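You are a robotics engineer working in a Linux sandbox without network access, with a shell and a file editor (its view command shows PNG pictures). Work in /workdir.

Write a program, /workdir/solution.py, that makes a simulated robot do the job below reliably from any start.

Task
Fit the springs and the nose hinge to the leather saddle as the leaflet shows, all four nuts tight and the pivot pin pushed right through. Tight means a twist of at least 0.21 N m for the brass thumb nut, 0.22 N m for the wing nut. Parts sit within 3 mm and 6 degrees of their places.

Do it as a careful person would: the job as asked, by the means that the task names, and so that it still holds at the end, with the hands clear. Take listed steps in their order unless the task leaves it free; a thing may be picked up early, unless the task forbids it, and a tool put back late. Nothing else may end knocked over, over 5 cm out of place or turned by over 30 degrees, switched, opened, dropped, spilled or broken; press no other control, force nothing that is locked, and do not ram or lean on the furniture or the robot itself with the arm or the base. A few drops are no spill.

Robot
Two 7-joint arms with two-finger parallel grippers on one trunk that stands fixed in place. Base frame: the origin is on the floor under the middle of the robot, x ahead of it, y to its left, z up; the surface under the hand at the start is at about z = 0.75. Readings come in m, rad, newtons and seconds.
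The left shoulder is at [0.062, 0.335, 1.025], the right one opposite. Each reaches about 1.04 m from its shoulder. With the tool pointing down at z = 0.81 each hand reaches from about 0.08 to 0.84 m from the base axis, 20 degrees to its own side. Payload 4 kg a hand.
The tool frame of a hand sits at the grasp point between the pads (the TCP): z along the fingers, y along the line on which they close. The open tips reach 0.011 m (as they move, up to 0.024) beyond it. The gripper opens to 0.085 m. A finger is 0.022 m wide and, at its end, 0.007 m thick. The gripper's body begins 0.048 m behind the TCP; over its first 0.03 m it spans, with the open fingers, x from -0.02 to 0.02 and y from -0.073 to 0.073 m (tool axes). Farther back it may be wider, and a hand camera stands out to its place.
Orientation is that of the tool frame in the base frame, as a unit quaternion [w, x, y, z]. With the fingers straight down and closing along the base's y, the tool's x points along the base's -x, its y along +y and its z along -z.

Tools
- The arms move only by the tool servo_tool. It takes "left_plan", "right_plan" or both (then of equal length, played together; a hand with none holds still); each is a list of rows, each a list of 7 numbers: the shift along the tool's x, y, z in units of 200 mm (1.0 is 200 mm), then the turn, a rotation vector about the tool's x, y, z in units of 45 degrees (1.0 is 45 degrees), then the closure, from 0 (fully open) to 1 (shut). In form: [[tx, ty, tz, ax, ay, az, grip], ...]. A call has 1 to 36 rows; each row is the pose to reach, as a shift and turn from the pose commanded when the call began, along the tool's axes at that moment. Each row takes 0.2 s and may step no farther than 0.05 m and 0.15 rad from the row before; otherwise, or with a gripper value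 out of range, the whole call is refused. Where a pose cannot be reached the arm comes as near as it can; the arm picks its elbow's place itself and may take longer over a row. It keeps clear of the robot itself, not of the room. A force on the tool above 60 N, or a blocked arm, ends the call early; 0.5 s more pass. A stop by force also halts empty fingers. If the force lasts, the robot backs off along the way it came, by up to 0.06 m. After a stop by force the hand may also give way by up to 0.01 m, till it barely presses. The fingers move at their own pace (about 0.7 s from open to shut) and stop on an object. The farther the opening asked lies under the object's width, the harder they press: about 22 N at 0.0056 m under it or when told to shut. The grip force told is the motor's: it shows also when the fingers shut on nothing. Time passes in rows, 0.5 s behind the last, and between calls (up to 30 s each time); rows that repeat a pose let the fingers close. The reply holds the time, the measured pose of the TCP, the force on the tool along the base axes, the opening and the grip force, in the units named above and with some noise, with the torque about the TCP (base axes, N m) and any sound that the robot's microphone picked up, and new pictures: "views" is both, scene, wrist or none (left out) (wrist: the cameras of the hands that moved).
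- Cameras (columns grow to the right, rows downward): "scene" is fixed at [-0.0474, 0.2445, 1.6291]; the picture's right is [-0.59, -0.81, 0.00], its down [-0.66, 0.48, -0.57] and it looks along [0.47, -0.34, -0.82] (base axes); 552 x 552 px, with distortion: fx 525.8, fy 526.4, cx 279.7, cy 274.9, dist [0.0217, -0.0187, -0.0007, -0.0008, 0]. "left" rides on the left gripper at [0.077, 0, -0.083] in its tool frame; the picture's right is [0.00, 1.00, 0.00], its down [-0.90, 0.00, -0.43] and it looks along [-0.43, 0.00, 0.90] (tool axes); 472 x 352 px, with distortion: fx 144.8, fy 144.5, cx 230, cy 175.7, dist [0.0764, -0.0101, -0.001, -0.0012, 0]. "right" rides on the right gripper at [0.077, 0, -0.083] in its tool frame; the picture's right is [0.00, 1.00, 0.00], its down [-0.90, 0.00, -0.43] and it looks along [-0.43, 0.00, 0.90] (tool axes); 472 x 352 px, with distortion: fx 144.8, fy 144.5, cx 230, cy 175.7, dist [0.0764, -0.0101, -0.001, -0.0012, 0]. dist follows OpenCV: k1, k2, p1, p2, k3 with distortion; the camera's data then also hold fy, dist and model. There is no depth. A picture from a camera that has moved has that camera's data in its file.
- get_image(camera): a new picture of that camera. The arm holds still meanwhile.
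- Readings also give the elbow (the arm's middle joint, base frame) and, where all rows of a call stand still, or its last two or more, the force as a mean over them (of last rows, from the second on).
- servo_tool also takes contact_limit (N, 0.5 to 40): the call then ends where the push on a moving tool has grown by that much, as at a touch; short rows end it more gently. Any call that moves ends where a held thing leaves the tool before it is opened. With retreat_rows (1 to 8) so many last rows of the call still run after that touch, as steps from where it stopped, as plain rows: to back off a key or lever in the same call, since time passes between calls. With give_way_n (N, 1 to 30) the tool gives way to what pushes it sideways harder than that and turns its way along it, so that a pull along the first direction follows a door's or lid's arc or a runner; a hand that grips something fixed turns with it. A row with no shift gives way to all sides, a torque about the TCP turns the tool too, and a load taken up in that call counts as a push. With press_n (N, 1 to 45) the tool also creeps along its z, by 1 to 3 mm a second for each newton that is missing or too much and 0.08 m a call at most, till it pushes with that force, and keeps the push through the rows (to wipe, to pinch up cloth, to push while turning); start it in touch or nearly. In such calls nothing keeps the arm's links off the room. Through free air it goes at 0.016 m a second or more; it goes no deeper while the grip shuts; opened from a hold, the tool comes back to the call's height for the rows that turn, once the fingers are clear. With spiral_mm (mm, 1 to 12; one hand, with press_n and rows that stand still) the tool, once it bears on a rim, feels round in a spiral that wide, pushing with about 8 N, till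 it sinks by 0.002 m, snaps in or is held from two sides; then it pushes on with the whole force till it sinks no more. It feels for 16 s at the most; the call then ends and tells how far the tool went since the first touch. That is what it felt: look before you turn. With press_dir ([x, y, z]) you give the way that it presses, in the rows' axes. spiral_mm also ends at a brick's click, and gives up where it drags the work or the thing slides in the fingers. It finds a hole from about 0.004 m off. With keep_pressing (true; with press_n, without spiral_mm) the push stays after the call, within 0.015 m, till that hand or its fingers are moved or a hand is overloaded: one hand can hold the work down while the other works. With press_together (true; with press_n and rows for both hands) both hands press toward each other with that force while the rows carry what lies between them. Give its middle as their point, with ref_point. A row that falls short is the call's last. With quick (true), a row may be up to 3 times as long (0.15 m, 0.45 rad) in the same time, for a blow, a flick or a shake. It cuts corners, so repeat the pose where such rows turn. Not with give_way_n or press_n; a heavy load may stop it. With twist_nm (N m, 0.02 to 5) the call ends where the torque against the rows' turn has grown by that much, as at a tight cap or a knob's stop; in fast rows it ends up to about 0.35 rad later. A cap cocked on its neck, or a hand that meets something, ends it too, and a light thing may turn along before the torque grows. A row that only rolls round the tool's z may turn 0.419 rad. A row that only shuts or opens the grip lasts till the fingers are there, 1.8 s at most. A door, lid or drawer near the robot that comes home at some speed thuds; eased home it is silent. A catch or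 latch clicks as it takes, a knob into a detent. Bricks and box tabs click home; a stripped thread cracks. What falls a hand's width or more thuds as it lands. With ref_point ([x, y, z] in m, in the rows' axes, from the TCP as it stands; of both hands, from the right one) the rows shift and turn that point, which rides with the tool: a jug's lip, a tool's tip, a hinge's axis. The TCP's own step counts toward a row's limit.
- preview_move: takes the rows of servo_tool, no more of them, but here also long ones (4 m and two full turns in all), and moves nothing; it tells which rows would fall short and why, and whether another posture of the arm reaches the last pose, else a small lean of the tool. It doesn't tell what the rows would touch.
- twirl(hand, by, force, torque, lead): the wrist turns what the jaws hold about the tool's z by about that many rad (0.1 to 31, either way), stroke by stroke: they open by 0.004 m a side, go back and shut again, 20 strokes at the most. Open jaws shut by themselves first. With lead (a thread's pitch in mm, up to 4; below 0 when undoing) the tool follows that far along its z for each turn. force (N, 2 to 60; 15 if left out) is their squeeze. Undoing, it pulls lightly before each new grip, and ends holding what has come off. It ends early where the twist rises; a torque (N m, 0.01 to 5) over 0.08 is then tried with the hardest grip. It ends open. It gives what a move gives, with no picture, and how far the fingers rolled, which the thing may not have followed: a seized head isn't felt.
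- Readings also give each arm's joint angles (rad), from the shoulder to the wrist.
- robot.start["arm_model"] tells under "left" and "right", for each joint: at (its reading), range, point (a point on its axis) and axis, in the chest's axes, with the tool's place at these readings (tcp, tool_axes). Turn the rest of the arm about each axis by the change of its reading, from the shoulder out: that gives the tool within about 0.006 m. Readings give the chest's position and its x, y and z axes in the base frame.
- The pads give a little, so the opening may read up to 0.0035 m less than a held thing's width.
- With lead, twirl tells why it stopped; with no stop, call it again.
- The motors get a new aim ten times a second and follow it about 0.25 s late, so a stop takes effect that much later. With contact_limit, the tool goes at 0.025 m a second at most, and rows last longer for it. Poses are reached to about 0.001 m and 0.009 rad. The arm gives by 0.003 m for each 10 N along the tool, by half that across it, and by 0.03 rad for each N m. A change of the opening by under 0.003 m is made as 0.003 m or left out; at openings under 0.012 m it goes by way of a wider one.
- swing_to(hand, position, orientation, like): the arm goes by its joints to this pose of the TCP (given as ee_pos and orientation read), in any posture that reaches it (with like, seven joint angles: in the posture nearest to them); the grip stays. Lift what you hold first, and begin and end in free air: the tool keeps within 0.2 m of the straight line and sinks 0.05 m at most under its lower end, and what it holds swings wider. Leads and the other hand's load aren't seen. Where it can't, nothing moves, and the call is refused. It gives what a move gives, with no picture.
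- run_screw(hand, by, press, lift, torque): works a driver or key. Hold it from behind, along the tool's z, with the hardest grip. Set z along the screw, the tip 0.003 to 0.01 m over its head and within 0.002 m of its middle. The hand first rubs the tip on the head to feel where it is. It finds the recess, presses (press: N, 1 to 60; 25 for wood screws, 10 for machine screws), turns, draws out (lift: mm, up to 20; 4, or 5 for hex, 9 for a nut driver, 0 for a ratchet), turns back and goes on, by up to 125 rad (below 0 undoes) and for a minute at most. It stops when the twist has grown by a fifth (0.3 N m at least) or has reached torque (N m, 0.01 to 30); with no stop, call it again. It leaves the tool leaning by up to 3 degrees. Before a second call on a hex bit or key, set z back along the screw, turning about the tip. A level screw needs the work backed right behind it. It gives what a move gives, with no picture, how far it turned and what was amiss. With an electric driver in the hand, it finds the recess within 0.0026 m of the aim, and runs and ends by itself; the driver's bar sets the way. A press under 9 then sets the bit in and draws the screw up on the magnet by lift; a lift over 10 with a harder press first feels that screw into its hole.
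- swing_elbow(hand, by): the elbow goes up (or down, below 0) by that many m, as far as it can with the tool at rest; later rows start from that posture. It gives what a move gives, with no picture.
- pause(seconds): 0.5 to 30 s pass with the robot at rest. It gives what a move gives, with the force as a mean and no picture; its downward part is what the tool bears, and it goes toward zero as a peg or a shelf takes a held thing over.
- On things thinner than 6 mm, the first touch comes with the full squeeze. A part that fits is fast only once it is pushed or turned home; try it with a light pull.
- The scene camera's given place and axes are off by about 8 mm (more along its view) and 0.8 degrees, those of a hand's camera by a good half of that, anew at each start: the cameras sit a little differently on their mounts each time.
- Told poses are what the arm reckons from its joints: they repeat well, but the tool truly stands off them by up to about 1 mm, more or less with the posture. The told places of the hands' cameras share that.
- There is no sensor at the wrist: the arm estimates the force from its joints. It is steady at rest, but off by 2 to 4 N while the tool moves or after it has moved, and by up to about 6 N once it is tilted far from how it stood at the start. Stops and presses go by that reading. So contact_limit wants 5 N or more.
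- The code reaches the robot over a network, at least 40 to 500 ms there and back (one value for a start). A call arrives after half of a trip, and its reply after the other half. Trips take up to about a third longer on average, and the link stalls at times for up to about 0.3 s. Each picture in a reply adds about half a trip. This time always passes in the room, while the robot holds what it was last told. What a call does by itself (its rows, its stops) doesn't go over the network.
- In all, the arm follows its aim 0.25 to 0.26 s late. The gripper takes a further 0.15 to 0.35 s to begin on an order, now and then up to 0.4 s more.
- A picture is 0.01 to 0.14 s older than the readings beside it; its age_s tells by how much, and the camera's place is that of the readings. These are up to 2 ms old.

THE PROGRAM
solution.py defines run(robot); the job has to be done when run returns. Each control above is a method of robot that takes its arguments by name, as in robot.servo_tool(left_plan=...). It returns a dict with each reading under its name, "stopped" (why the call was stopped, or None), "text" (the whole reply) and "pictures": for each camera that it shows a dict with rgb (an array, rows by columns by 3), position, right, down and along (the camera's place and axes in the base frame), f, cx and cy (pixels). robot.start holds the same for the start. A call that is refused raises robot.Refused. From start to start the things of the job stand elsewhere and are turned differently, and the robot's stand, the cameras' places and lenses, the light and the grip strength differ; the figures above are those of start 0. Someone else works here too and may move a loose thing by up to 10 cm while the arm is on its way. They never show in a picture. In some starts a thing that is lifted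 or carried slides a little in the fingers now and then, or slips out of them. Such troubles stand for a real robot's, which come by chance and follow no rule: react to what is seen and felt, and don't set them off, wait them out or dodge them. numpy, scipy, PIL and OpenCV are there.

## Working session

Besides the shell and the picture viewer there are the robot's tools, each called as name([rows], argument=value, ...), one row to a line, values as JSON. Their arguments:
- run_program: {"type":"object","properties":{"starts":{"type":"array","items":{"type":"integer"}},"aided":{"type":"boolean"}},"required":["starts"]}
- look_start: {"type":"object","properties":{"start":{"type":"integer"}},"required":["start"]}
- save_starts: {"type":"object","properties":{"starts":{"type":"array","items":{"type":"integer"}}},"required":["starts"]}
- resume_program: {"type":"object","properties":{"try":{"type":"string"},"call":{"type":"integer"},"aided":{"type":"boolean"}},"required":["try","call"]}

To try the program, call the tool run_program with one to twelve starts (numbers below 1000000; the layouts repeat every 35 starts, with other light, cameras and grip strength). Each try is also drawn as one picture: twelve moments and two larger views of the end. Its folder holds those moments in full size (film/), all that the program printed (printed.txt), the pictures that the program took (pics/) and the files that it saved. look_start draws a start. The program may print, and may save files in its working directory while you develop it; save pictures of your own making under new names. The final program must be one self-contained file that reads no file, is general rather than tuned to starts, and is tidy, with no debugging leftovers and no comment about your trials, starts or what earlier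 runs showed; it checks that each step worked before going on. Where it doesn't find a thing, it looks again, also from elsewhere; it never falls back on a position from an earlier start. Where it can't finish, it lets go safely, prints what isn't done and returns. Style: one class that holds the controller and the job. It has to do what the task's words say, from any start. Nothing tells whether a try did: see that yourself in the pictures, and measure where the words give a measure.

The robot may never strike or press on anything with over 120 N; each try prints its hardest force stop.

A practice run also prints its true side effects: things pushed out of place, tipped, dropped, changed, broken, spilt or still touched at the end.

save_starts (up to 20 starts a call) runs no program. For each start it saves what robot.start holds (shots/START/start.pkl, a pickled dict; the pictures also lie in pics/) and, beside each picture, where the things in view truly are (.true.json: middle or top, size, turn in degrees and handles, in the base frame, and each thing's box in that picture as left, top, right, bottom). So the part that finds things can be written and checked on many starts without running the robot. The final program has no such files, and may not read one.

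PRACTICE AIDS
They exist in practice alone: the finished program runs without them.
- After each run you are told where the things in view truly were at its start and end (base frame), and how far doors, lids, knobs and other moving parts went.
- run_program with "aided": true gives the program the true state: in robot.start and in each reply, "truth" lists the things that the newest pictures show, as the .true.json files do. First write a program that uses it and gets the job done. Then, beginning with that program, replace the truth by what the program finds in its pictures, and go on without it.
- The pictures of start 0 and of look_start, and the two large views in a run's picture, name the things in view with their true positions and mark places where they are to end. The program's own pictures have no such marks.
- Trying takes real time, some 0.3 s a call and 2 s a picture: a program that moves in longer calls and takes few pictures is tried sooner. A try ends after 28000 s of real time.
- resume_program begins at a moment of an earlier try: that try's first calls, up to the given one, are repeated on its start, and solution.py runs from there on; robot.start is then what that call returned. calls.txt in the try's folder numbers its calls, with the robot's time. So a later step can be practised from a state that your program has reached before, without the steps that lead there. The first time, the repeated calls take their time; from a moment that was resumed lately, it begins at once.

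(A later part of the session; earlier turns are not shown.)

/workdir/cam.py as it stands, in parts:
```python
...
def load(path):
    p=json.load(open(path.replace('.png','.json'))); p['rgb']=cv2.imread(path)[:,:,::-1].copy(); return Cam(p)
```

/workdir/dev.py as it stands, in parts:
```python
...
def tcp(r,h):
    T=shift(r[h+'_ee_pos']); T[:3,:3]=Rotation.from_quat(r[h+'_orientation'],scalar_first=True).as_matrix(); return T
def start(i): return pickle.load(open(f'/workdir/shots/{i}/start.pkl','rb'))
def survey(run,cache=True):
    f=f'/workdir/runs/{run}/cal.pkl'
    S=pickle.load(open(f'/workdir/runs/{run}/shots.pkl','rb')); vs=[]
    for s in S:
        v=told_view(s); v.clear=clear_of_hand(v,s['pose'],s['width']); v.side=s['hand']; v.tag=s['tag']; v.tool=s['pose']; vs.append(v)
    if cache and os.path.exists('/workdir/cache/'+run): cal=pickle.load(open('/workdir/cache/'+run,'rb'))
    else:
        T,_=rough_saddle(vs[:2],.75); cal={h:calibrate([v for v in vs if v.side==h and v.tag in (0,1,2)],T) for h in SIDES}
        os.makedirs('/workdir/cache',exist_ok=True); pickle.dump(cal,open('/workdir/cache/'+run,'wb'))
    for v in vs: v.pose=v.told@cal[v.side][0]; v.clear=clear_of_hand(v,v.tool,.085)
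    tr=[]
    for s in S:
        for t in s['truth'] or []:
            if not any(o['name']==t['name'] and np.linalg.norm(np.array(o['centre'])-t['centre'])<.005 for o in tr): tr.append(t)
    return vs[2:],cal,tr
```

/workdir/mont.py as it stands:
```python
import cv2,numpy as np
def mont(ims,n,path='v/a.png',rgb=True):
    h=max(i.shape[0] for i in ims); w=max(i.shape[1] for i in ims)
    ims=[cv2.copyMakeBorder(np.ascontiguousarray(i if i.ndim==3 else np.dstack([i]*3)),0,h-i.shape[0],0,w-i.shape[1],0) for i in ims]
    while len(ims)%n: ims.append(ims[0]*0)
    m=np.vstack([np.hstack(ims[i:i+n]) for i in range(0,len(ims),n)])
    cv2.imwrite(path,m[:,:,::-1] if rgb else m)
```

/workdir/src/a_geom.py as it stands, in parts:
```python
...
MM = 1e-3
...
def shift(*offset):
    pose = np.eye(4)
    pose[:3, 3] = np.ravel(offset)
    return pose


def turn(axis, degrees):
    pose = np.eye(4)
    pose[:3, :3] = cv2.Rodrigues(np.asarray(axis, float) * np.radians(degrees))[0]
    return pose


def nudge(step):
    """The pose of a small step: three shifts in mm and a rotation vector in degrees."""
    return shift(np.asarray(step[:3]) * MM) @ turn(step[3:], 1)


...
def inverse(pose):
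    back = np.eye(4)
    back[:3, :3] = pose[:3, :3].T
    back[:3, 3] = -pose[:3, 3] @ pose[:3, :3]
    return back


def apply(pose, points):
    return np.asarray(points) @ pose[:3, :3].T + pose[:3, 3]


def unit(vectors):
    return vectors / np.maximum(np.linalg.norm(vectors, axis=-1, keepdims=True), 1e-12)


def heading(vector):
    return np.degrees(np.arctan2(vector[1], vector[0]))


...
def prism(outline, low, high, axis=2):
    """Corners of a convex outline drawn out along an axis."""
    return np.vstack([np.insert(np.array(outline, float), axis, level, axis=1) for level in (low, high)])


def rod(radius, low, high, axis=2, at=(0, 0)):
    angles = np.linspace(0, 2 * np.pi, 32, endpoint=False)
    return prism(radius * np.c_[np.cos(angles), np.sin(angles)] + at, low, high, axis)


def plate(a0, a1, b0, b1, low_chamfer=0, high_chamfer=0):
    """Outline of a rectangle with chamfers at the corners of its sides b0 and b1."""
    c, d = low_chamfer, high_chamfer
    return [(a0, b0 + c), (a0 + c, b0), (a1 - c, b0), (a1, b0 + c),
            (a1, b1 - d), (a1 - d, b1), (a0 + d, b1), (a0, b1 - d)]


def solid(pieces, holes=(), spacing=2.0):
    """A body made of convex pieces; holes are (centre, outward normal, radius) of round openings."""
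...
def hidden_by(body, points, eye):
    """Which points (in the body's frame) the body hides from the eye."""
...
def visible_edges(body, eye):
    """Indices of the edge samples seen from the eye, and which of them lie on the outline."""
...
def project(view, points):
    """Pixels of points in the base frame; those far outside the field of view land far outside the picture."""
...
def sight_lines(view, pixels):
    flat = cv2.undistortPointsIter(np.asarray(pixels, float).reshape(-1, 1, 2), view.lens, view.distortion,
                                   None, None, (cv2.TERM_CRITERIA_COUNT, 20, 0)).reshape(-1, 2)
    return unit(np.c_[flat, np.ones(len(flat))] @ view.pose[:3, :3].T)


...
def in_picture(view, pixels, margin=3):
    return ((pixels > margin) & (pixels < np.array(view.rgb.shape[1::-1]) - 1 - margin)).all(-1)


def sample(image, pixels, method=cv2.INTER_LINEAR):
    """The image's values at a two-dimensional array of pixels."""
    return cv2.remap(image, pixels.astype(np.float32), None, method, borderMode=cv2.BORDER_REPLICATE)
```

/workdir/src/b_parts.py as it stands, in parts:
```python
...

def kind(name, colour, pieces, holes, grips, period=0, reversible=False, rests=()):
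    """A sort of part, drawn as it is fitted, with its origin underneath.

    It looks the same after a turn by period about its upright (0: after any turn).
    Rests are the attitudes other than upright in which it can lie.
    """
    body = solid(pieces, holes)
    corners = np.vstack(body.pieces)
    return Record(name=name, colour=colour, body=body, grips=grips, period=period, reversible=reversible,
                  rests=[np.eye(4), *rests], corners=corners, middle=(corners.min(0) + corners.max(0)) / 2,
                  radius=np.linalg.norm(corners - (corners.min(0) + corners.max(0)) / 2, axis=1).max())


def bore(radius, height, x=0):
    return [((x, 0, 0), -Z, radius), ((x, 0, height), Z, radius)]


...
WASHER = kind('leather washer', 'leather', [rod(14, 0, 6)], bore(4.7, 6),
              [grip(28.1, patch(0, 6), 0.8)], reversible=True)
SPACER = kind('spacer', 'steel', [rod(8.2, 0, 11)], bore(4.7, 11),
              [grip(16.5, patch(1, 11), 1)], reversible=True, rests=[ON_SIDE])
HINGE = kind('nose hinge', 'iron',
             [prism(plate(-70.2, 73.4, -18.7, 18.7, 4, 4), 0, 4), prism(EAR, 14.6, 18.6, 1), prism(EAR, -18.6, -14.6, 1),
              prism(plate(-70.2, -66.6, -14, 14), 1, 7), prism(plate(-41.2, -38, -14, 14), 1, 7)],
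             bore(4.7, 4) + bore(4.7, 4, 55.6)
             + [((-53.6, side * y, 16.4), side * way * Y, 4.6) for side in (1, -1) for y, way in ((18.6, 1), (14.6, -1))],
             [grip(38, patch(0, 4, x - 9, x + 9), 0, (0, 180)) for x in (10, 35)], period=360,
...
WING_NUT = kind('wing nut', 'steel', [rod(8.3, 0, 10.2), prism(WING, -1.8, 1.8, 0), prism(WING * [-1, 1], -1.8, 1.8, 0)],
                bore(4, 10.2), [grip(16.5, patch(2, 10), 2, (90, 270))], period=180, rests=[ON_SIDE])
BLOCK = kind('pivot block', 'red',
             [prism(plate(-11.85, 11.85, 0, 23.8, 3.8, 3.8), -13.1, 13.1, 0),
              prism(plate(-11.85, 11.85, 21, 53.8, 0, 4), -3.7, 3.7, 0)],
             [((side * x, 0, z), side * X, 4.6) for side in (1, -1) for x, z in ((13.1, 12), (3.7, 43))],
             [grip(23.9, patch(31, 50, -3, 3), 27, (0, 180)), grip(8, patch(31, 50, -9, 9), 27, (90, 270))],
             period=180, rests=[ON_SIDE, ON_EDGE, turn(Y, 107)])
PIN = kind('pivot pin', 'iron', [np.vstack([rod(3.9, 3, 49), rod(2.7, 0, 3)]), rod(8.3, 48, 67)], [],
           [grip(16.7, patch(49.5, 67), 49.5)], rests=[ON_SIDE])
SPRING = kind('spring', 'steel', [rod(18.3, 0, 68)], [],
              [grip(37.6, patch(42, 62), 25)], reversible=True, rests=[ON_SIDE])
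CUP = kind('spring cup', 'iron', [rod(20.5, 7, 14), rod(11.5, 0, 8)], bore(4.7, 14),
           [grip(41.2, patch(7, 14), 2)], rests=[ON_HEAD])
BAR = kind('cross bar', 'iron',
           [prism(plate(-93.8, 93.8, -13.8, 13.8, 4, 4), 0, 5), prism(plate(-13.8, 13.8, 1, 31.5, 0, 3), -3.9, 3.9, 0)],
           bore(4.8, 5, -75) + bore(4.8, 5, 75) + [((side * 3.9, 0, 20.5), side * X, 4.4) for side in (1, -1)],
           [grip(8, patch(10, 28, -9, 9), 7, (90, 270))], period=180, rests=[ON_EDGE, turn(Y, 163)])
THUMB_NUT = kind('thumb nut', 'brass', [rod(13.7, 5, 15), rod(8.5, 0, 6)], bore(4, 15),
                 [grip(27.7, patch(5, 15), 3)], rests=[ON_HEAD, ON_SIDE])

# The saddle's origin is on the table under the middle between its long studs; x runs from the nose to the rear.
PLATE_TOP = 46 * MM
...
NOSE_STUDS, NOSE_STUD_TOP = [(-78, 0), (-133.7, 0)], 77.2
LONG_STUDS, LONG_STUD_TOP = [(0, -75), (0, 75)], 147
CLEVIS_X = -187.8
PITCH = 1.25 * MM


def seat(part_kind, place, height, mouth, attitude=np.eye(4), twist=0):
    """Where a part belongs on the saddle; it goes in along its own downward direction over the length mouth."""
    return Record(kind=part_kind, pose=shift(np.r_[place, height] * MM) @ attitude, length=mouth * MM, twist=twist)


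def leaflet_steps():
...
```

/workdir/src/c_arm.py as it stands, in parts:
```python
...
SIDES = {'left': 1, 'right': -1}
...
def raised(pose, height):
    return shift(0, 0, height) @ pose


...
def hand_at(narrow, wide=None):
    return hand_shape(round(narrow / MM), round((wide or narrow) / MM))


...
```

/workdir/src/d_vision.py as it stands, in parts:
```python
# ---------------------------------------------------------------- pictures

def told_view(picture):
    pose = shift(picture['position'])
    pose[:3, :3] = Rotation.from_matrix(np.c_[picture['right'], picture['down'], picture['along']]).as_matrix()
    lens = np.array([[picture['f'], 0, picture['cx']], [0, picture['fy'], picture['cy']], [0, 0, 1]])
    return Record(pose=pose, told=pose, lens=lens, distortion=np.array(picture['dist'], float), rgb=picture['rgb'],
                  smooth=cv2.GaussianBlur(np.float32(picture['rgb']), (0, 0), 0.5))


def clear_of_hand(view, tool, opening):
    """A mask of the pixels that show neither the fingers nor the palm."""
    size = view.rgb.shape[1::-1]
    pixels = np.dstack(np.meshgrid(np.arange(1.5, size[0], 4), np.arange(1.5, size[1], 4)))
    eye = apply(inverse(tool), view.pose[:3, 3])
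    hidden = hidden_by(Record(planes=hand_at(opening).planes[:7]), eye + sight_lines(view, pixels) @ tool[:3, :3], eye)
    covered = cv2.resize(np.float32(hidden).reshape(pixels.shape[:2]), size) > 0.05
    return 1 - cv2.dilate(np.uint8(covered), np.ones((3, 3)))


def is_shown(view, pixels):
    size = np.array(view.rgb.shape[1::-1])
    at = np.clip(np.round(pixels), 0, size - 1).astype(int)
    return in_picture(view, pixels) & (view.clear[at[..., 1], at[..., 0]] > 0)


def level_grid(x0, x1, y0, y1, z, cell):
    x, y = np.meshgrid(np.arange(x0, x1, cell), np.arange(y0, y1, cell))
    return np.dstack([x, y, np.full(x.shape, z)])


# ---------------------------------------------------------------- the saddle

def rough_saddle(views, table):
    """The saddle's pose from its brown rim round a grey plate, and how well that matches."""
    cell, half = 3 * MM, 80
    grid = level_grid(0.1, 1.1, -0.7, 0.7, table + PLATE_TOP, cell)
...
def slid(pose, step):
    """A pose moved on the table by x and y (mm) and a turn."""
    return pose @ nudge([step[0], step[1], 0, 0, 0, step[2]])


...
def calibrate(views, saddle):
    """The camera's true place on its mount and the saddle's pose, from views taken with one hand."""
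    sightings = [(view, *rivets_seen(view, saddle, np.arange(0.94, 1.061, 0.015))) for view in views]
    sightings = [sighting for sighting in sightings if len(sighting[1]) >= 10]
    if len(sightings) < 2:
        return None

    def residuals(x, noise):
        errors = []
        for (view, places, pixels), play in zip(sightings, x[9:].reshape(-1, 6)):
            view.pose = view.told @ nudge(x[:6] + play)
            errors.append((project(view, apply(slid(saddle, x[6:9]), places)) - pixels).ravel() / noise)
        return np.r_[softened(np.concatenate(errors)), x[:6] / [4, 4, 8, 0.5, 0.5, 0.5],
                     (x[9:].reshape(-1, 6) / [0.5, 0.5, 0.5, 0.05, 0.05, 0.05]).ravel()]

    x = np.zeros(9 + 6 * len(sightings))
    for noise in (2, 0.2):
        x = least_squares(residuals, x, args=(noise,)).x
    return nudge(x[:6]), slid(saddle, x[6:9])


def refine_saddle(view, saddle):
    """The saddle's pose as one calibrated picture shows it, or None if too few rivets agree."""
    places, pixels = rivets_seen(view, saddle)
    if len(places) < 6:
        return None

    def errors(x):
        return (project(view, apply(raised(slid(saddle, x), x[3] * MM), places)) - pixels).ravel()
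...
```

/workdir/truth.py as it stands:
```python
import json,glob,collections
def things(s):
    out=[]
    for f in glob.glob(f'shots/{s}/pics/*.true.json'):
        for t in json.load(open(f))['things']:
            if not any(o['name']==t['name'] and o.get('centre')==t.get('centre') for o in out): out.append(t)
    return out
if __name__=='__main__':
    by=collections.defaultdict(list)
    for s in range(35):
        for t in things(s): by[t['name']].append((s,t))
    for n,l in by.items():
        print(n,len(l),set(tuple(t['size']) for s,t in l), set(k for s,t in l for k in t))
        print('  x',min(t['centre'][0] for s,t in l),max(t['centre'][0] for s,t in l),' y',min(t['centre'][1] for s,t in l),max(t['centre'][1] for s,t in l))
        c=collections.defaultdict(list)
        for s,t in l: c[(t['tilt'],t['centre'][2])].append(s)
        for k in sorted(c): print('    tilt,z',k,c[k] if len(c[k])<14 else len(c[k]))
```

View /workdir/v/a.png

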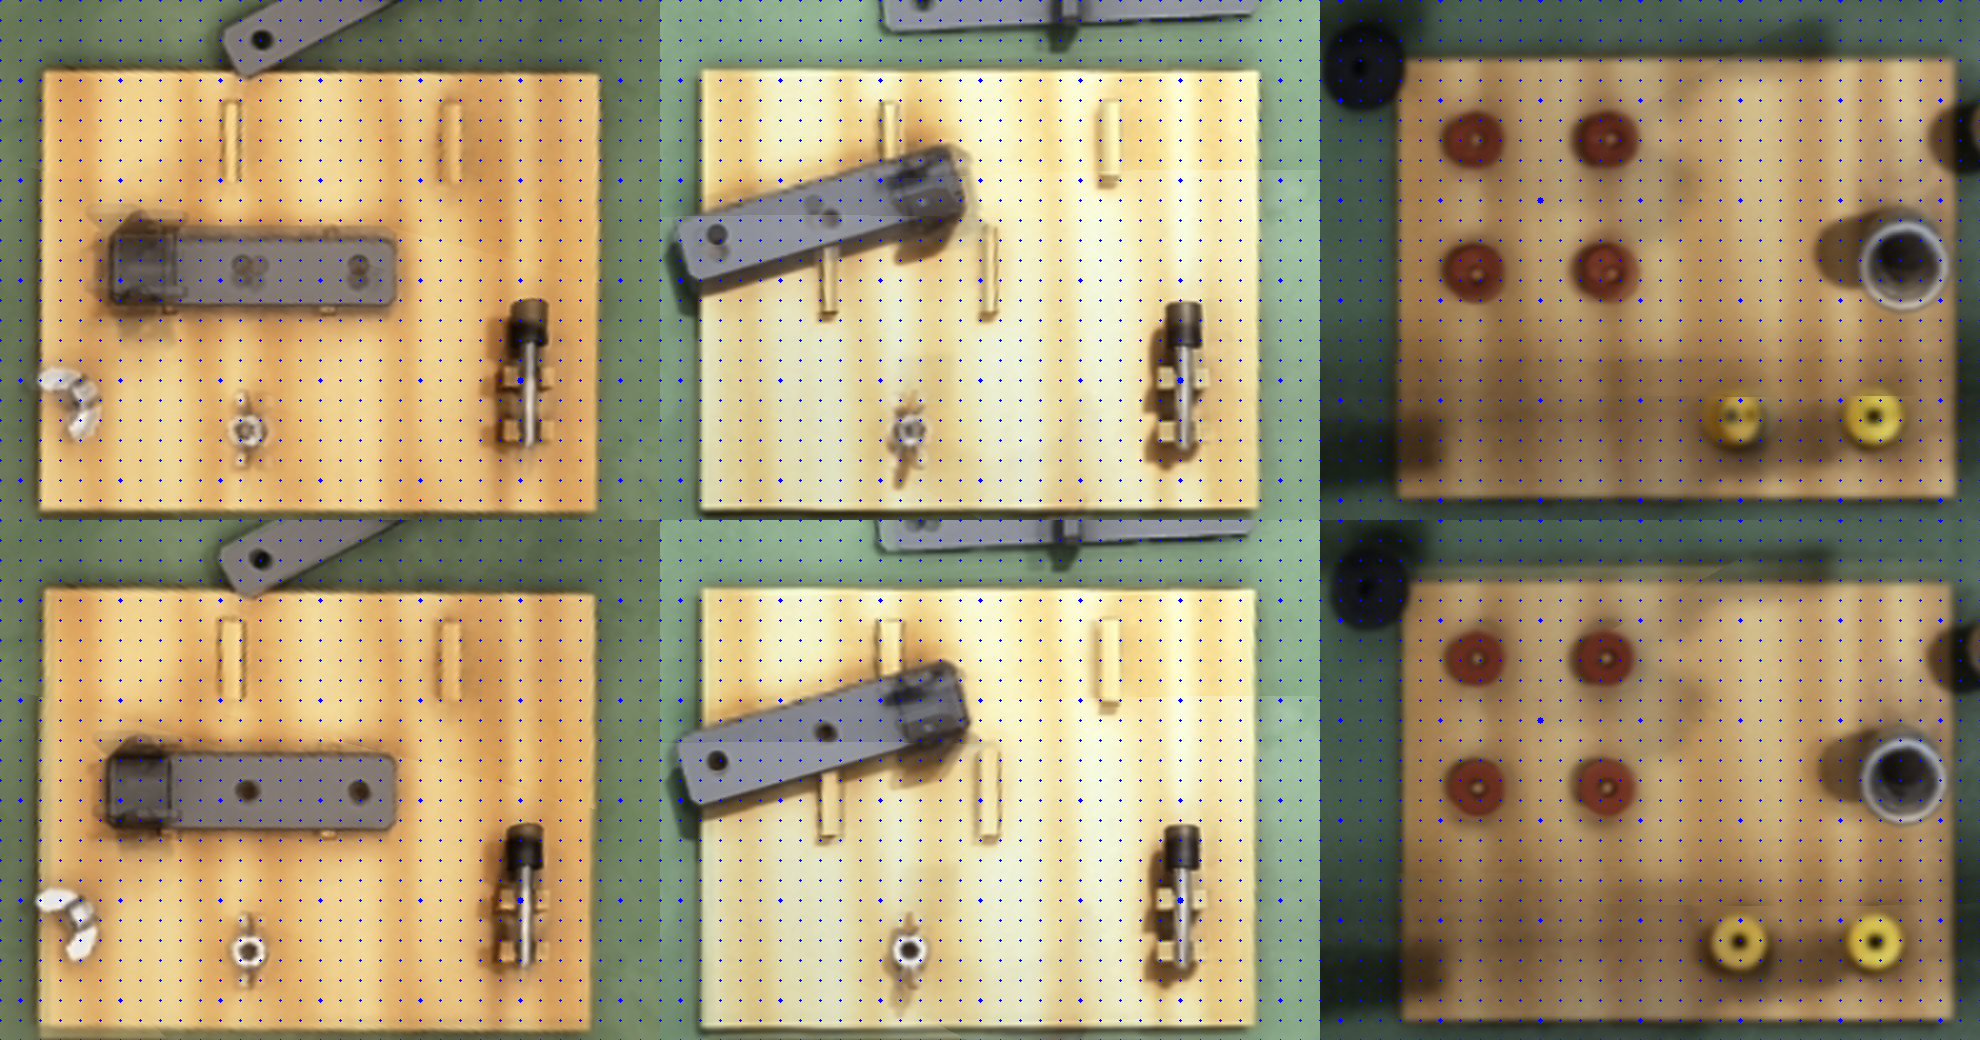

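```bash
cd /workdir && cat > t1.py <<'E'
from dev import *
from truth import things
R=pickle.load(open('rough.pkl','rb')); ims=[]
for i in range(35):
    s=start(i); acc=0;W=0
    g=level_grid(-.06,.12,-.36,.36,0,.002); g[...,2]=np.maximum(g[...,0],0)*.866; g[...,0]=np.where(g[...,0]>0,g[...,0]*.5,g[...,0])+.207
    P=apply(shift(R[i][:3,3]),g)
    for h in SIDES:
        v=told_view(s['pictures'][h]); v.clear=clear_of_hand(v,tcp(s,h),.085); px=project(v,P); w=is_shown(v,px)+1e-3; acc=acc+sample(v.rgb,px)*w[...,None]; W=W+w
    im=np.ascontiguousarray((acc/W[...,None]).astype(np.uint8).transpose(1,0,2)[::-1,::-1]); im[60,::4]=(255,0,0); im[::3,180]=(255,0,0); cv2.putText(im,str(i),(2,14),0,.5,(255,255,0)); ims.append(im)
mont(ims,5)
E
python t1.py
```

```text
(no output)
```

View /workdir/v/a.png

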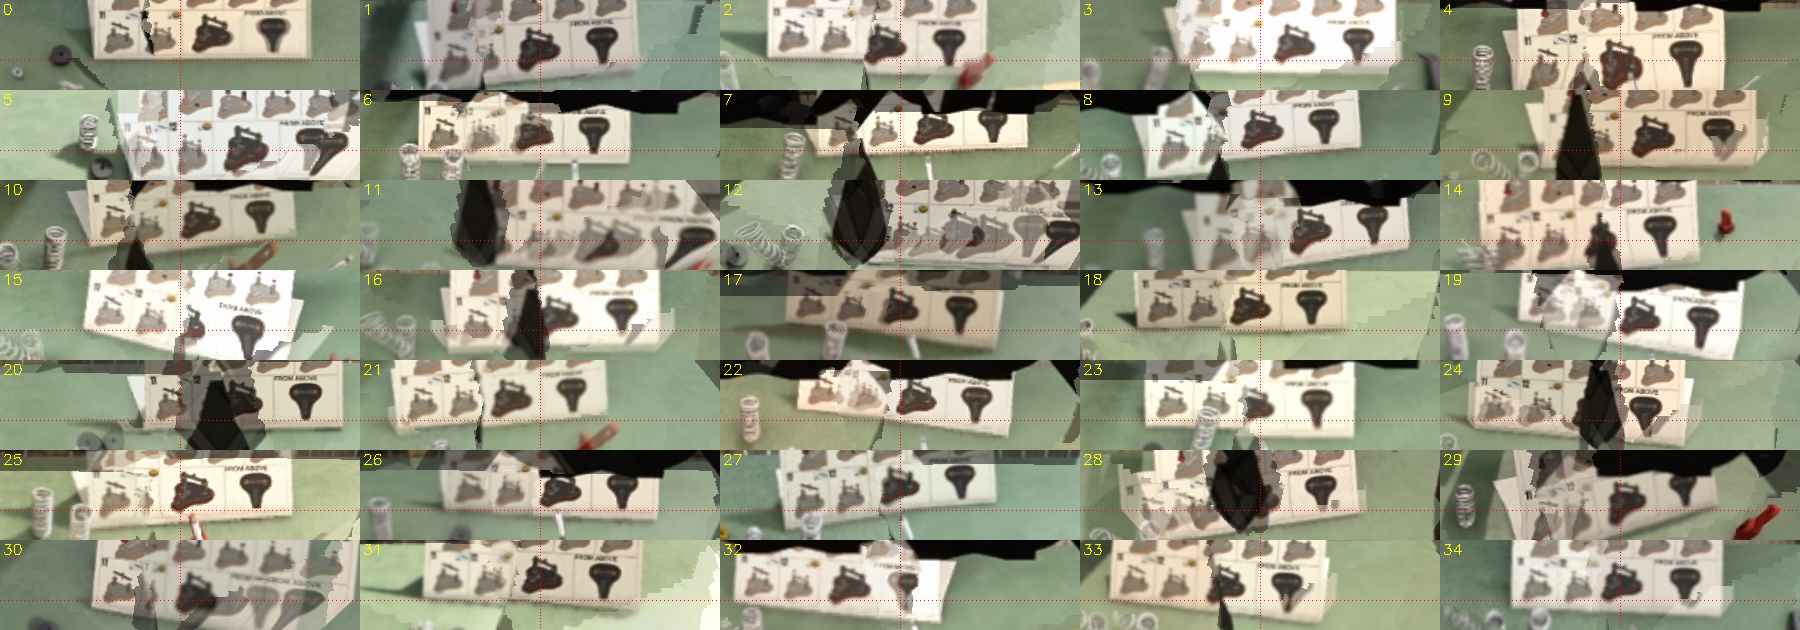

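```bash
cd /workdir
python - <<'E'
s=open('src/b_parts.py').read()
s=s.replace("def kind(name, colour, pieces, holes, grips, period=0, reversible=False, rests=()):","def kind(name, colour, pieces, holes=(), grips=(), period=0, reversible=False, rests=(), spacing=2.0):")
s=s.replace("body = solid(pieces, holes)","body = solid(pieces, holes, spacing)")
s=s.replace("SPRING = kind('spring', 'steel', [rod(18.3, 0, 68)], [],","SPRING = kind('spring', 'steel', [rod(18.3, 0, 68)], bore(14.5, 68),")
s=s.replace("""# The saddle's origin""","""BOARD = kind('board', 'wood', [prism(plate(-140, 140, -110, 110), 0, 10)], period=180, spacing=8)
RAILS = kind('rails', 'wood', [prism(plate(x - 5, x + 5, y - half, y + half), 10, 18)
                               for x, y, half in ((-45, -74, 21), (65, -74, 21), (-75, -9, 23), (5, -9, 23))]
             + [prism(plate(88, 114, y - 5, y + 5), 10, 31) for y in (45, 70)], period=360)
LEAFLET = kind('leaflet', 'paper', [prism([(0, 0), (154, 266), (154, 0)], -212, 212, 1)], period=360, spacing=8)

# The saddle's origin""")
s=s.replace("""PITCH = 1.25 * MM
""","""PITCH = 1.25 * MM
RIM = [(-217, 18), (-200, 37), (-143, 48), (-112, 58), (-87, 73), (-62, 101), (-34, 122), (0, 129), (31, 122), (55, 100),
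       (68, 69), (73, 20)]
SADDLE = kind('saddle', 'leather',
              [prism([(x, side * y) for x, y in RIM[a:b] for side in (1, -1)], 0, 46) for a, b in ((0, 4), (3, 5), (4, 12))]
              + [rod(4, 45, NOSE_STUD_TOP, at=stud) for stud in NOSE_STUDS]
              + [rod(4, 45, LONG_STUD_TOP, at=stud) for stud in LONG_STUDS], period=360, spacing=8)
""")
open('src/b_parts.py','w').write(s)

s=open('src/d_vision.py').read()
a=s.index('def told_view'); b=s.index('def is_shown')
s=s[:a]+'''def told_view(picture):
    """A picture with its camera's data; clear marks the pixels that no known thing takes up."""
    pose = shift(picture['position'])
    pose[:3, :3] = Rotation.from_matrix(np.c_[picture['right'], picture['down'], picture['along']]).as_matrix()
    lens = np.array([[picture['f'], 0, picture['cx']], [0, picture['fy'], picture['cy']], [0, 0, 1]])
    rows, columns = picture['rgb'].shape[:2]
    view = Record(pose=pose, told=pose, lens=lens, distortion=np.array(picture['dist'], float), rgb=picture['rgb'],
                  smooth=cv2.GaussianBlur(np.float32(picture['rgb']), (0, 0), 0.5), grey=np.ones(3),
                  clear=np.ones((rows, columns), bool))
    pixels = np.dstack(np.meshgrid(np.arange(0.5, columns, 2), np.arange(0.5, rows, 2)))
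    view.rays = (sight_lines(view, pixels) @ pose[:3, :3]).reshape(*pixels.shape[:2], 3)
    return view


def without(view, shape, pose):
    """The view with the pixels masked that a shape of convex pieces takes up."""
    camera = inverse(pose) @ view.pose
    eye, rays = camera[:3, 3], view.rays @ camera[:3, :3].T
    covered = np.zeros(rays.shape[:2], np.float32)
    for piece, faces in zip(shape.pieces, shape.planes):
        toward = unit(piece.mean(0) - eye)
        spread = (unit(piece - eye) @ toward).min()
        near = rays @ toward > (spread if spread > 0 else -1)
        covered[near] += hidden_by(Record(planes=[faces]), eye + rays[near], eye)
    covered = cv2.resize(covered, view.clear.shape[::-1]) > 0
    return Record(**{**vars(view), 'clear': view.clear & ~covered})


def without_hand(view, tool, opening):
    hand = hand_at(opening)
    return without(view, Record(pieces=hand.pieces[:7], planes=hand.planes[:7]), tool)


'''+s[b:].replace("(view.clear[at[..., 1], at[..., 0]] > 0)","view.clear[at[..., 1], at[..., 0]]")
s=s.replace("""    return nudge(x[:6]), slid(saddle, x[6:9])
""","""    return nudge(x[:6]), slid(saddle, x[6:9])


def colour_cast(views, saddle):
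    \"\"\"How a camera renders the grey of the saddle's plate.\"\"\"
    points = apply(saddle, level_grid(-0.06, 0.04, -0.04, 0.04, PLATE_TOP, 4 * MM))
    grey = np.median(np.vstack([sample(view.smooth, project(view, points))[is_shown(view, project(view, points))]
                                for view in views]), 0)
    return grey / grey.mean()
""")
s+='''

# ---------------------------------------------------------------- fitting models to pictures

def colour_share(part_kind, pose, views):
    """How much of what the pictures show in a part's place has the part's colour."""
    points = apply(pose, np.vstack([piece.mean(0) + (piece - piece.mean(0)) * scale
                                    for piece in part_kind.body.pieces for scale in (0.55, 0.7, 0.85)]))[None]
    matches = []
    for view in views:
        pixels = project(view, points)
        rgb = sample(view.smooth, pixels)[is_shown(view, pixels)]
        red, yellow = -np.diff(np.log(rgb / view.grey + 6)).T
        glaring = rgb[:, :2].min(1) > 235
        neutral = (red > -0.07) & (red < 0.12) & (yellow < 0.15)
        matches.append({'leather': (red > 0.25) & (yellow > 0.15), 'red': (red > 0.3) & (red > 1.7 * yellow),
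                        'iron': neutral & ~glaring, 'steel': neutral & (rgb[:, 1] > 70) | glaring,
                        'paper': neutral & (rgb[:, 1] > 70) | glaring, 'wood': (red > 0) & (yellow > 0.1) | glaring,
                        'brass': (red > -0.06) & (yellow > 0.12 + 2.3 * red) | glaring}[part_kind.colour])
    matches = np.concatenate(matches)
    return matches.mean() if len(matches) else 0


def edges_near(view, pixels, normals, reach):
    """How far along each normal the picture has an edge, and how clear that edge is (0 to 1)."""
    steps = np.arange(-reach - 1, reach + 1.01, 0.5)
    across = pixels[:, None] + normals[:, None] * steps[:, None]
    along = normals[:, None, ::-1] * [0.5, -0.5]
    ahead, behind = (sample(view.smooth, across + side * along, cv2.INTER_CUBIC) for side in (1, -1))
    profile = (ahead + behind) / 2
    rise = np.linalg.norm(profile[:, 2:] - profile[:, :-2], axis=2)
    peak = (rise[:, 1:-1] >= rise[:, :-2]) & (rise[:, 1:-1] > rise[:, 2:])
    clarity = peak * rise[:, 1:-1] ** 2 / (rise[:, 1:-1] ** 2 + 3 * ((ahead - behind)[:, 2:-2] ** 2).sum(2) + 100)
    best = (clarity * rise[:, 1:-1] ** 0.3 * np.exp(-1.4 * (steps[2:-2] / reach) ** 2)).argmax(1)
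    each = np.arange(len(best))
    before, at, after = (rise[each, best + k] for k in range(3))
    offsets = steps[best + 2] + np.clip(0.25 * (before - after) / np.minimum(before - 2 * at + after, -1e-6), -0.25, 0.25)
    return offsets, clarity[each, best]


def edge_offsets(part_kind, pose, view, index, reach):
    """Per edge sample: its miss in pixels, the edge's clarity, its length, and how the miss changes with the pose."""
    points = apply(pose, part_kind.body.points[index])
    probes = project(view, points[:, None] + np.vstack([0 * X, X, Y, Z]) * 0.1 * MM)
    shown = is_shown(view, probes[:, 0])
    if not shown.any():
        return np.zeros((0, 9))
    slopes = (probes[shown, 1:] - probes[shown, :1]) * 10
    runs = np.einsum('nk,nkj->nj', part_kind.body.runs[index[shown]] @ pose[:3, :3].T / MM, slopes)
    normals = unit(runs)[:, ::-1] * [1, -1]
    pull = np.einsum('nkj,nj->nk', slopes, normals)
    levers = np.radians(points[shown] - apply(pose, part_kind.middle)) / MM
    return np.c_[*edges_near(view, probes[shown, 0], normals, reach), np.linalg.norm(runs, axis=1),
                 pull, np.cross(levers, pull)]


def fit(part_kind, pose, views, slack, reaches=(3, 2.5, 2, 1.5, 1.5), axes=np.eye(3)):
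    """A part, moved from a guessed pose until its edges lie on those of the pictures.

    Slack is how far it is expected to shift (mm) along the axes and to turn about them.
    Its support, from 0 to 1, is the share of its edges that the pictures bear out.
    """
    moved = np.zeros(6)
    spread = np.kron(np.eye(2), axes) / slack
    stiffness = spread @ spread.T
    for count, reach in enumerate([*reaches, 1.5]):
        if count % 3 == 0:
            seen = [visible_edges(part_kind.body, apply(inverse(pose), view.pose[:3, 3]))[0] for view in views]
        found = np.vstack([edge_offsets(part_kind, pose, view, index, reach) for view, index in zip(views, seen)])
        (misses, clarity, lengths), rates = found[:, :3].T, found[:, 3:]
        if count < len(reaches):
            weighted = rates.T * clarity * np.minimum(lengths / 2, 1) / ((0.25 * reach) ** 2 + misses ** 2)
            step = np.linalg.solve(weighted @ rates + stiffness, weighted @ misses - stiffness @ moved)
            moved += step
            middle = apply(pose, part_kind.middle)
            pose = shift(middle) @ nudge(step) @ shift(-middle) @ pose
    support = (clarity * np.exp(-2 * misses ** 2)) @ lengths / (lengths.sum() + 10)
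    return Record(kind=part_kind, pose=pose, support=support,
                  score=support * min(1, 0.4 + 1.5 * colour_share(part_kind, pose, views)))


def middle_of(part):
    return apply(part.pose, part.kind.middle)


def foot_of(part):
    return apply(part.pose, part.kind.corners)[:, 2].min()


# ---------------------------------------------------------------- searching the table

LAYER = 4.5 * MM


def edge_volume(views, bounds, table, cell=2 * MM):
    """How well the pictures agree on a level edge, for eight directions, in layers over the table."""
    grid = level_grid(*bounds, table, cell)
    fields = []
    for layer in range(20):
        field, weights = 0, 0.02
        for view in views:
            points = grid + layer * LAYER * Z
            pixels = project(view, points)
            flat = sample(view.smooth, pixels)
            slope = cv2.Sobel(flat, -1, 1, 0, scale=1 / 8) + 1j * cv2.Sobel(flat, -1, 0, 1, scale=1 / 8)
            weight = np.float32(is_shown(view, pixels) * unit(view.pose[:3, 3] - points)[..., 2] ** 6)
            field += weight * (slope ** 2).sum(2) / ((np.abs(slope) ** 2).sum(2) + 100)
            weights += weight
        fields.append(field / weights)
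    fields = np.array(fields)
    return Record(grid=grid, cell=cell, open=np.ones(grid.shape[:2], np.uint8),
                  votes=[np.int16(100 * (fields * np.complex64(np.exp(-0.25j * np.pi * k))).real) for k in range(8)])


def guesses(part_kind, volume, count):
    """The poses at which a part's edges, as seen from above, gather the most votes."""
    layers, rows, columns = volume.votes[0].shape
    pad = int(part_kind.radius / volume.cell) + 2
    votes = [np.pad(each, ((0, 0), (pad, pad), (pad, pad))) for each in volume.votes]
    poses = []
    for number, rest in enumerate(part_kind.rests):
        rest = rest @ shift(-part_kind.middle)
        rest = raised(rest, -apply(rest, part_kind.corners)[:, 2].min())
        index = visible_edges(part_kind.body, apply(inverse(rest), 0.5 * Z))[0]
        points, runs = apply(rest, part_kind.body.points[index]), part_kind.body.runs[index] @ rest[:3, :3].T
        reached = np.cumsum(np.linalg.norm(runs[:, :2], axis=1) * (points[:, 2] < (layers - 4.6) * LAYER))
        chosen = np.searchsorted(reached, (np.arange(60) + 0.5) / 60 * reached[-1])
        points, runs = points[chosen], runs[chosen]
        period = part_kind.period if number == 0 else 180 if part_kind.reversible else 360
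        yaws = np.arange(0, period or 1, np.clip(np.degrees(4 * MM / part_kind.radius), 2, 15))
        best, attitude = np.zeros((5, rows, columns), np.int16), np.zeros((5, rows, columns), np.int16)
        for k, yaw in enumerate(yaws):
            cells = np.round(apply(turn(Z, yaw), points) / [volume.cell, volume.cell, LAYER]).astype(int) + [pad, pad, 0]
            total = np.zeros_like(best)
            for (x, y, z), way in zip(cells, np.round((heading(runs.T) + yaw) / 22.5).astype(int) % 8):
                total += votes[way][z:z + 5, y:y + rows, x:x + columns]
            attitude[total > best] = k
            np.maximum(best, total, out=best)
        top = best.max(0) * volume.open
        peaks = np.argwhere((top == cv2.dilate(top, np.ones((5, 5)))) & (top > 0))
        for row, column in peaks[np.argsort(-top[tuple(peaks.T)])[:count]]:
            layer = best[:, row, column].argmax()
            place = shift(volume.grid[row, column] + layer * LAYER * Z)
            poses.append(place @ turn(Z, yaws[attitude[layer, row, column]]) @ rest)
    return poses


def best_views(views, point, count=4):
    showing = [view for view in views if is_shown(view, project(view, point + rod(0.01, 0, 0)[:32:4])).any()]
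    return sorted(showing, key=lambda view: np.linalg.norm(view.pose[:3, 3] - point))[:count]


def candidates(part_kind, volume, views, count):
    """Distinct places where the pictures may show a part, the likeliest first."""
    parts = []
    for pose in guesses(part_kind, volume, count):
        near = best_views(views, apply(pose, part_kind.middle)) or views
        parts.append(fit(part_kind, pose, near, (4, 4, 4, 6, 6, 8)))
    distinct = []
    for part in sorted(parts, key=lambda part: -part.score):
        if all(np.linalg.norm((middle_of(part) - middle_of(other))[:2]) > 0.8 * part_kind.radius for other in distinct):
            distinct.append(part)
    return distinct
'''
open('src/d_vision.py','w').write(s)
s=open('dev.py').read()
s=s.replace("v=told_view(s); v.clear=clear_of_hand(v,s['pose'],s['width']);","v=without_hand(told_view(s),s['pose'],s['width']);").replace("; v.clear=clear_of_hand(v,v.tool,.085)","""
    for h in SIDES:
        g=colour_cast([v for v in vs if v.side==h and v.tag in(0,1,2)],cal[h][1])
        for v in vs:
            if v.side==h: v.grey=g""")
s+='''
TN={'leather washer':'thick leather washer','spacer':'hinge spacer','spring':'coil spring','cross bar':'spring cross bar','thumb nut':'brass thumb nut'}
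def match(p,tr):
    L=[t for t in tr if t['name']==TN.get(p.kind.name,p.kind.name)]
    if not L: return None
    return min(L,key=lambda t:np.linalg.norm(np.array(t['centre'])-middle_of(p)))
def draw(v,p,size=200,text=''):
    body,T=p.kind.body,p.pose
    idx,_=visible_edges(body,apply(inverse(T),v.pose[:3,3])); px=project(v,apply(T,body.points[idx])); px=px[in_picture(v,px,0)]
    if not len(px): return np.zeros((size,size,3),np.uint8)
    c=(px.min(0)+px.max(0))/2; k=size/(np.ptp(px,axis=0).max()+14); M=np.array([[k,0,size/2-k*c[0]],[0,k,size/2-k*c[1]]])
    im=cv2.warpAffine(v.rgb,M,(size,size),flags=cv2.INTER_CUBIC)
    for q,ok in zip(px*k+M[:,2],is_shown(v,px)): cv2.circle(im,tuple(np.round(q*8).astype(int)),6,(0,120,255) if ok else (255,0,255),-1,cv2.LINE_AA,3)
    cv2.putText(im,text,(2,12),0,.42,(0,0,0),3); cv2.putText(im,text,(2,12),0,.42,(255,255,0)); return im
'''
open('dev.py','w').write(s)
E
sed -i 's/v=told_view(s\[.pictures.\]\[h\]); v.clear=clear_of_hand(v,tcp(s,h),0.085)/v=without_hand(told_view(s["pictures"][h]),tcp(s,h),0.085)/' survey0.py
cat > t2.py <<'E'
from dev import *
cv2.setNumThreads(1)
run=sys.argv[1]; vs,cal,tr=survey(run); S=cal['right'][1]; t0=time.time()
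vs=[without(v,SADDLE.body,cal[v.side][1]) for v in vs]; x,y=S[:2,3]
vol=edge_volume(vs,(x-.31,x+.3,y-.56,y+.56),.75); print('vol',time.time()-t0); ims=[]
for k,n in((LEAFLET,1),(BOARD,2),(BAR,1),(HINGE,1),(SPRING,2),(BLOCK,1),(CUP,2),(WASHER,4),(PIN,1),(THUMB_NUT,2),(WING_NUT,2),(SPACER,2)):
    t0=time.time(); c=candidates(k,vol,vs,6+3*n); o=[]
    for p in c[:n+2]:
        t=match(p,tr); o.append(f"{p.score:.2f}/{p.support:.2f}"+(f" d{np.linalg.norm(middle_of(p)-t['centre'])*1e3:.0f}" if t else ''))
    print(k.name,round(time.time()-t0,1),o[:n],'|',o[n:])
    for p in c[:n+1]: ims.append(draw((best_views(vs,middle_of(p)) or vs)[0],p,text=f'{k.name} {p.score:.2f}'))
    for p in c[:n]:
        if k is not BOARD:
            vs=[without(v,k.body,p.pose) for v in vs]
            cv2.fillConvexPoly(vol.open,cv2.convexHull(np.int32((apply(p.pose,k.corners)-vol.grid[0,0])[:,:2]/vol.cell+.5)),0)
mont(ims,9)
E
export OMP_NUM_THREADS=1 OPENBLAS_NUM_THREADS=1; python t2.py 026_start5
```

```text
vol 7.227191925048828
leaflet 1.4 ['0.09/0.10'] | ['0.08/0.09']
board 0.7 ['0.09/0.09', '0.06/0.06'] | ['0.05/0.05', '0.03/0.05']
cross bar 3.3 ['0.10/0.11 d93'] | ['0.08/0.11 d686', '0.08/0.08 d215']
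nose hinge 4.1 ['0.13/0.13 d107'] | ['0.09/0.09 d223', '0.08/0.10 d637']
spring 0.5 ['0.25/0.25 d650', '0.19/0.19 d23'] | ['0.15/0.15 d397', '0.12/0.12 d18']
pivot block 1.7 ['0.05/0.13 d554'] | ['0.05/0.12 d120', '0.05/0.12 d276']
spring cup 0.5 ['0.12/0.13 d72', '0.09/0.09 d587'] | ['0.08/0.08 d414', '0.07/0.08 d599']
leather washer 0.2 ['0.11/0.11 d12', '0.07/0.07 d17', '0.06/0.08 d403', '0.04/0.05 d17'] | ['0.04/0.10 d119', '0.04/0.10 d268']
pivot pin 0.6 ['0.15/0.15 d151'] | ['0.11/0.11 d157', '0.08/0.08 d186']
thumb nut 0.7 ['0.10/0.15 d291', '0.09/0.09 d157'] | ['0.09/0.09 d744', '0.08/0.19 d645']
wing nut 0.7 ['0.12/0.13', '0.10/0.10'] | ['0.10/0.10', '0.10/0.10']
spacer 0.3 ['0.15/0.15 d610', '0.13/0.13 d516'] | ['0.12/0.12 d558', '0.11/0.11 d757']
```

View /workdir/v/a.png

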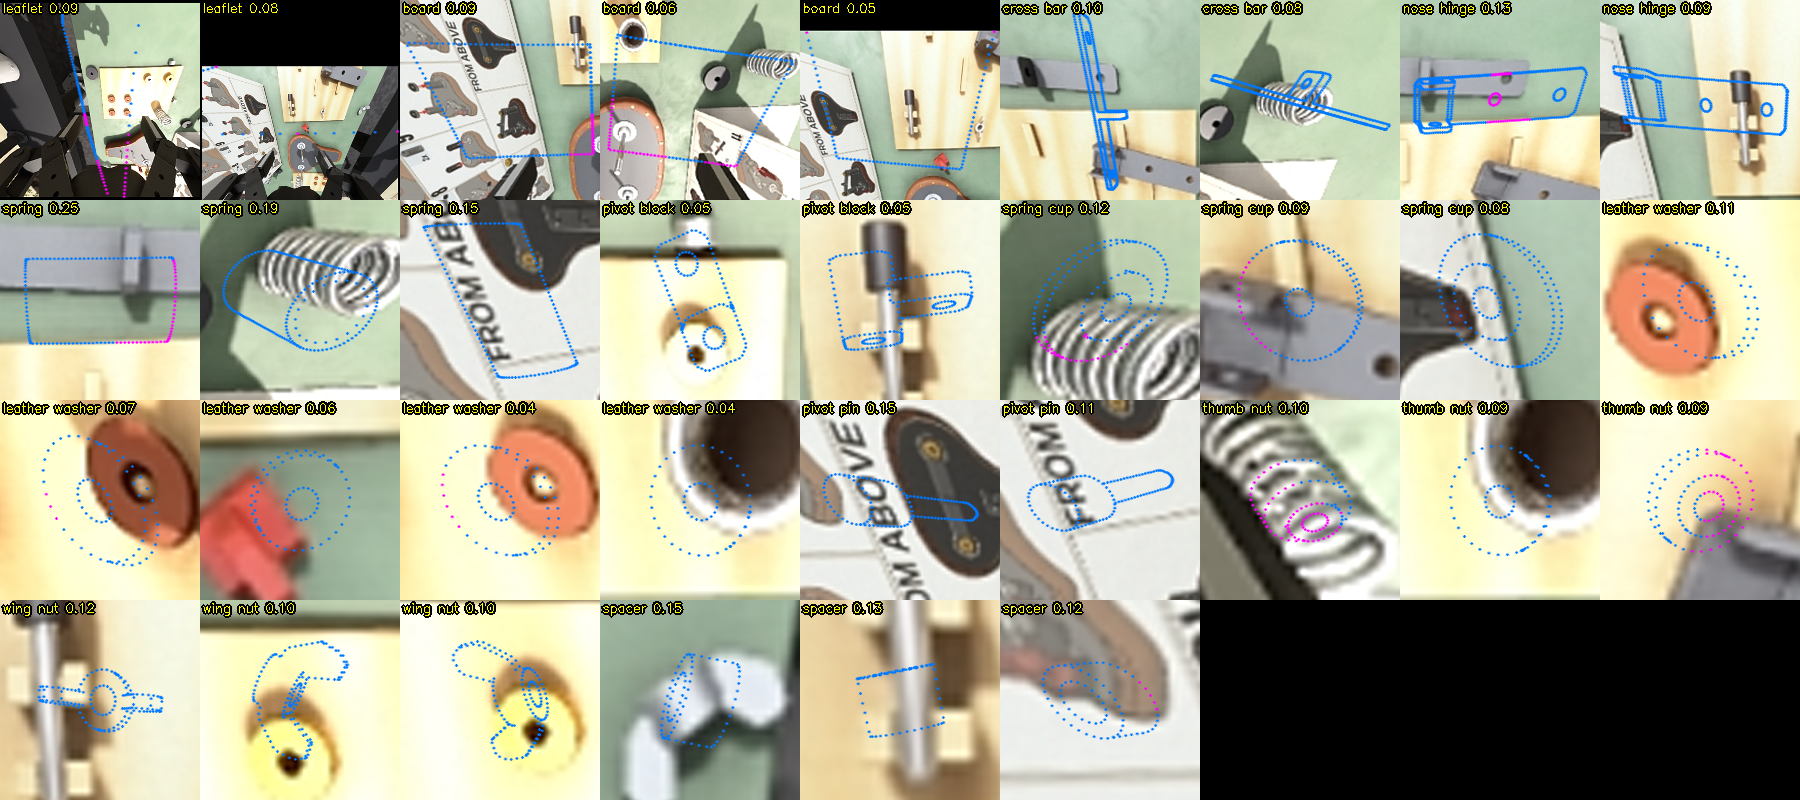

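```bash
cd /workdir && sed -i 's/np.int16(100 \* (fields/np.int16(-100 * (fields/' src/d_vision.py && sed -i '1i import os; os.environ["OMP_NUM_THREADS"]=os.environ["OPENBLAS_NUM_THREADS"]="1"' dev.py && python t2.py 026_start5
```

```text
vol 7.40225887298584
leaflet 1.4 ['0.67/0.67'] | ['0.11/0.18']
board 0.7 ['0.74/0.74', '0.62/0.62'] | []
cross bar 3.3 ['0.62/0.62 d2'] | ['0.25/0.25 d952', '0.21/0.45 d844']
nose hinge 4.1 ['0.55/0.55 d1'] | ['0.27/0.31 d737', '0.25/0.36 d114']
spring 0.5 ['0.50/0.50 d4', '0.45/0.45 d6'] | ['0.36/0.36 d626', '0.32/0.32 d595']
pivot block 1.6 ['0.43/0.43 d3'] | ['0.13/0.31 d118', '0.12/0.29 d262']
spring cup 0.5 ['0.52/0.52 d2', '0.52/0.52 d2'] | ['0.11/0.27 d252', '0.11/0.27 d188']
leather washer 0.2 ['0.57/0.57 d1', '0.54/0.54 d2', '0.54/0.54 d2', '0.49/0.49 d2'] | ['0.30/0.30 d105', '0.28/0.30 d155']
pivot pin 0.6 ['0.50/0.50 d3'] | ['0.43/0.59 d109', '0.37/0.44 d328']
thumb nut 0.7 ['0.45/0.45 d2', '0.38/0.38 d3'] | ['0.28/0.30 d47', '0.27/0.41 d788']
wing nut 0.6 ['0.56/0.56', '0.46/0.46'] | ['0.45/0.45', '0.21/0.21']
spacer 0.3 ['0.51/0.51 d704', '0.44/0.44 d1'] | ['0.41/0.41 d4', '0.36/0.36 d72']
```

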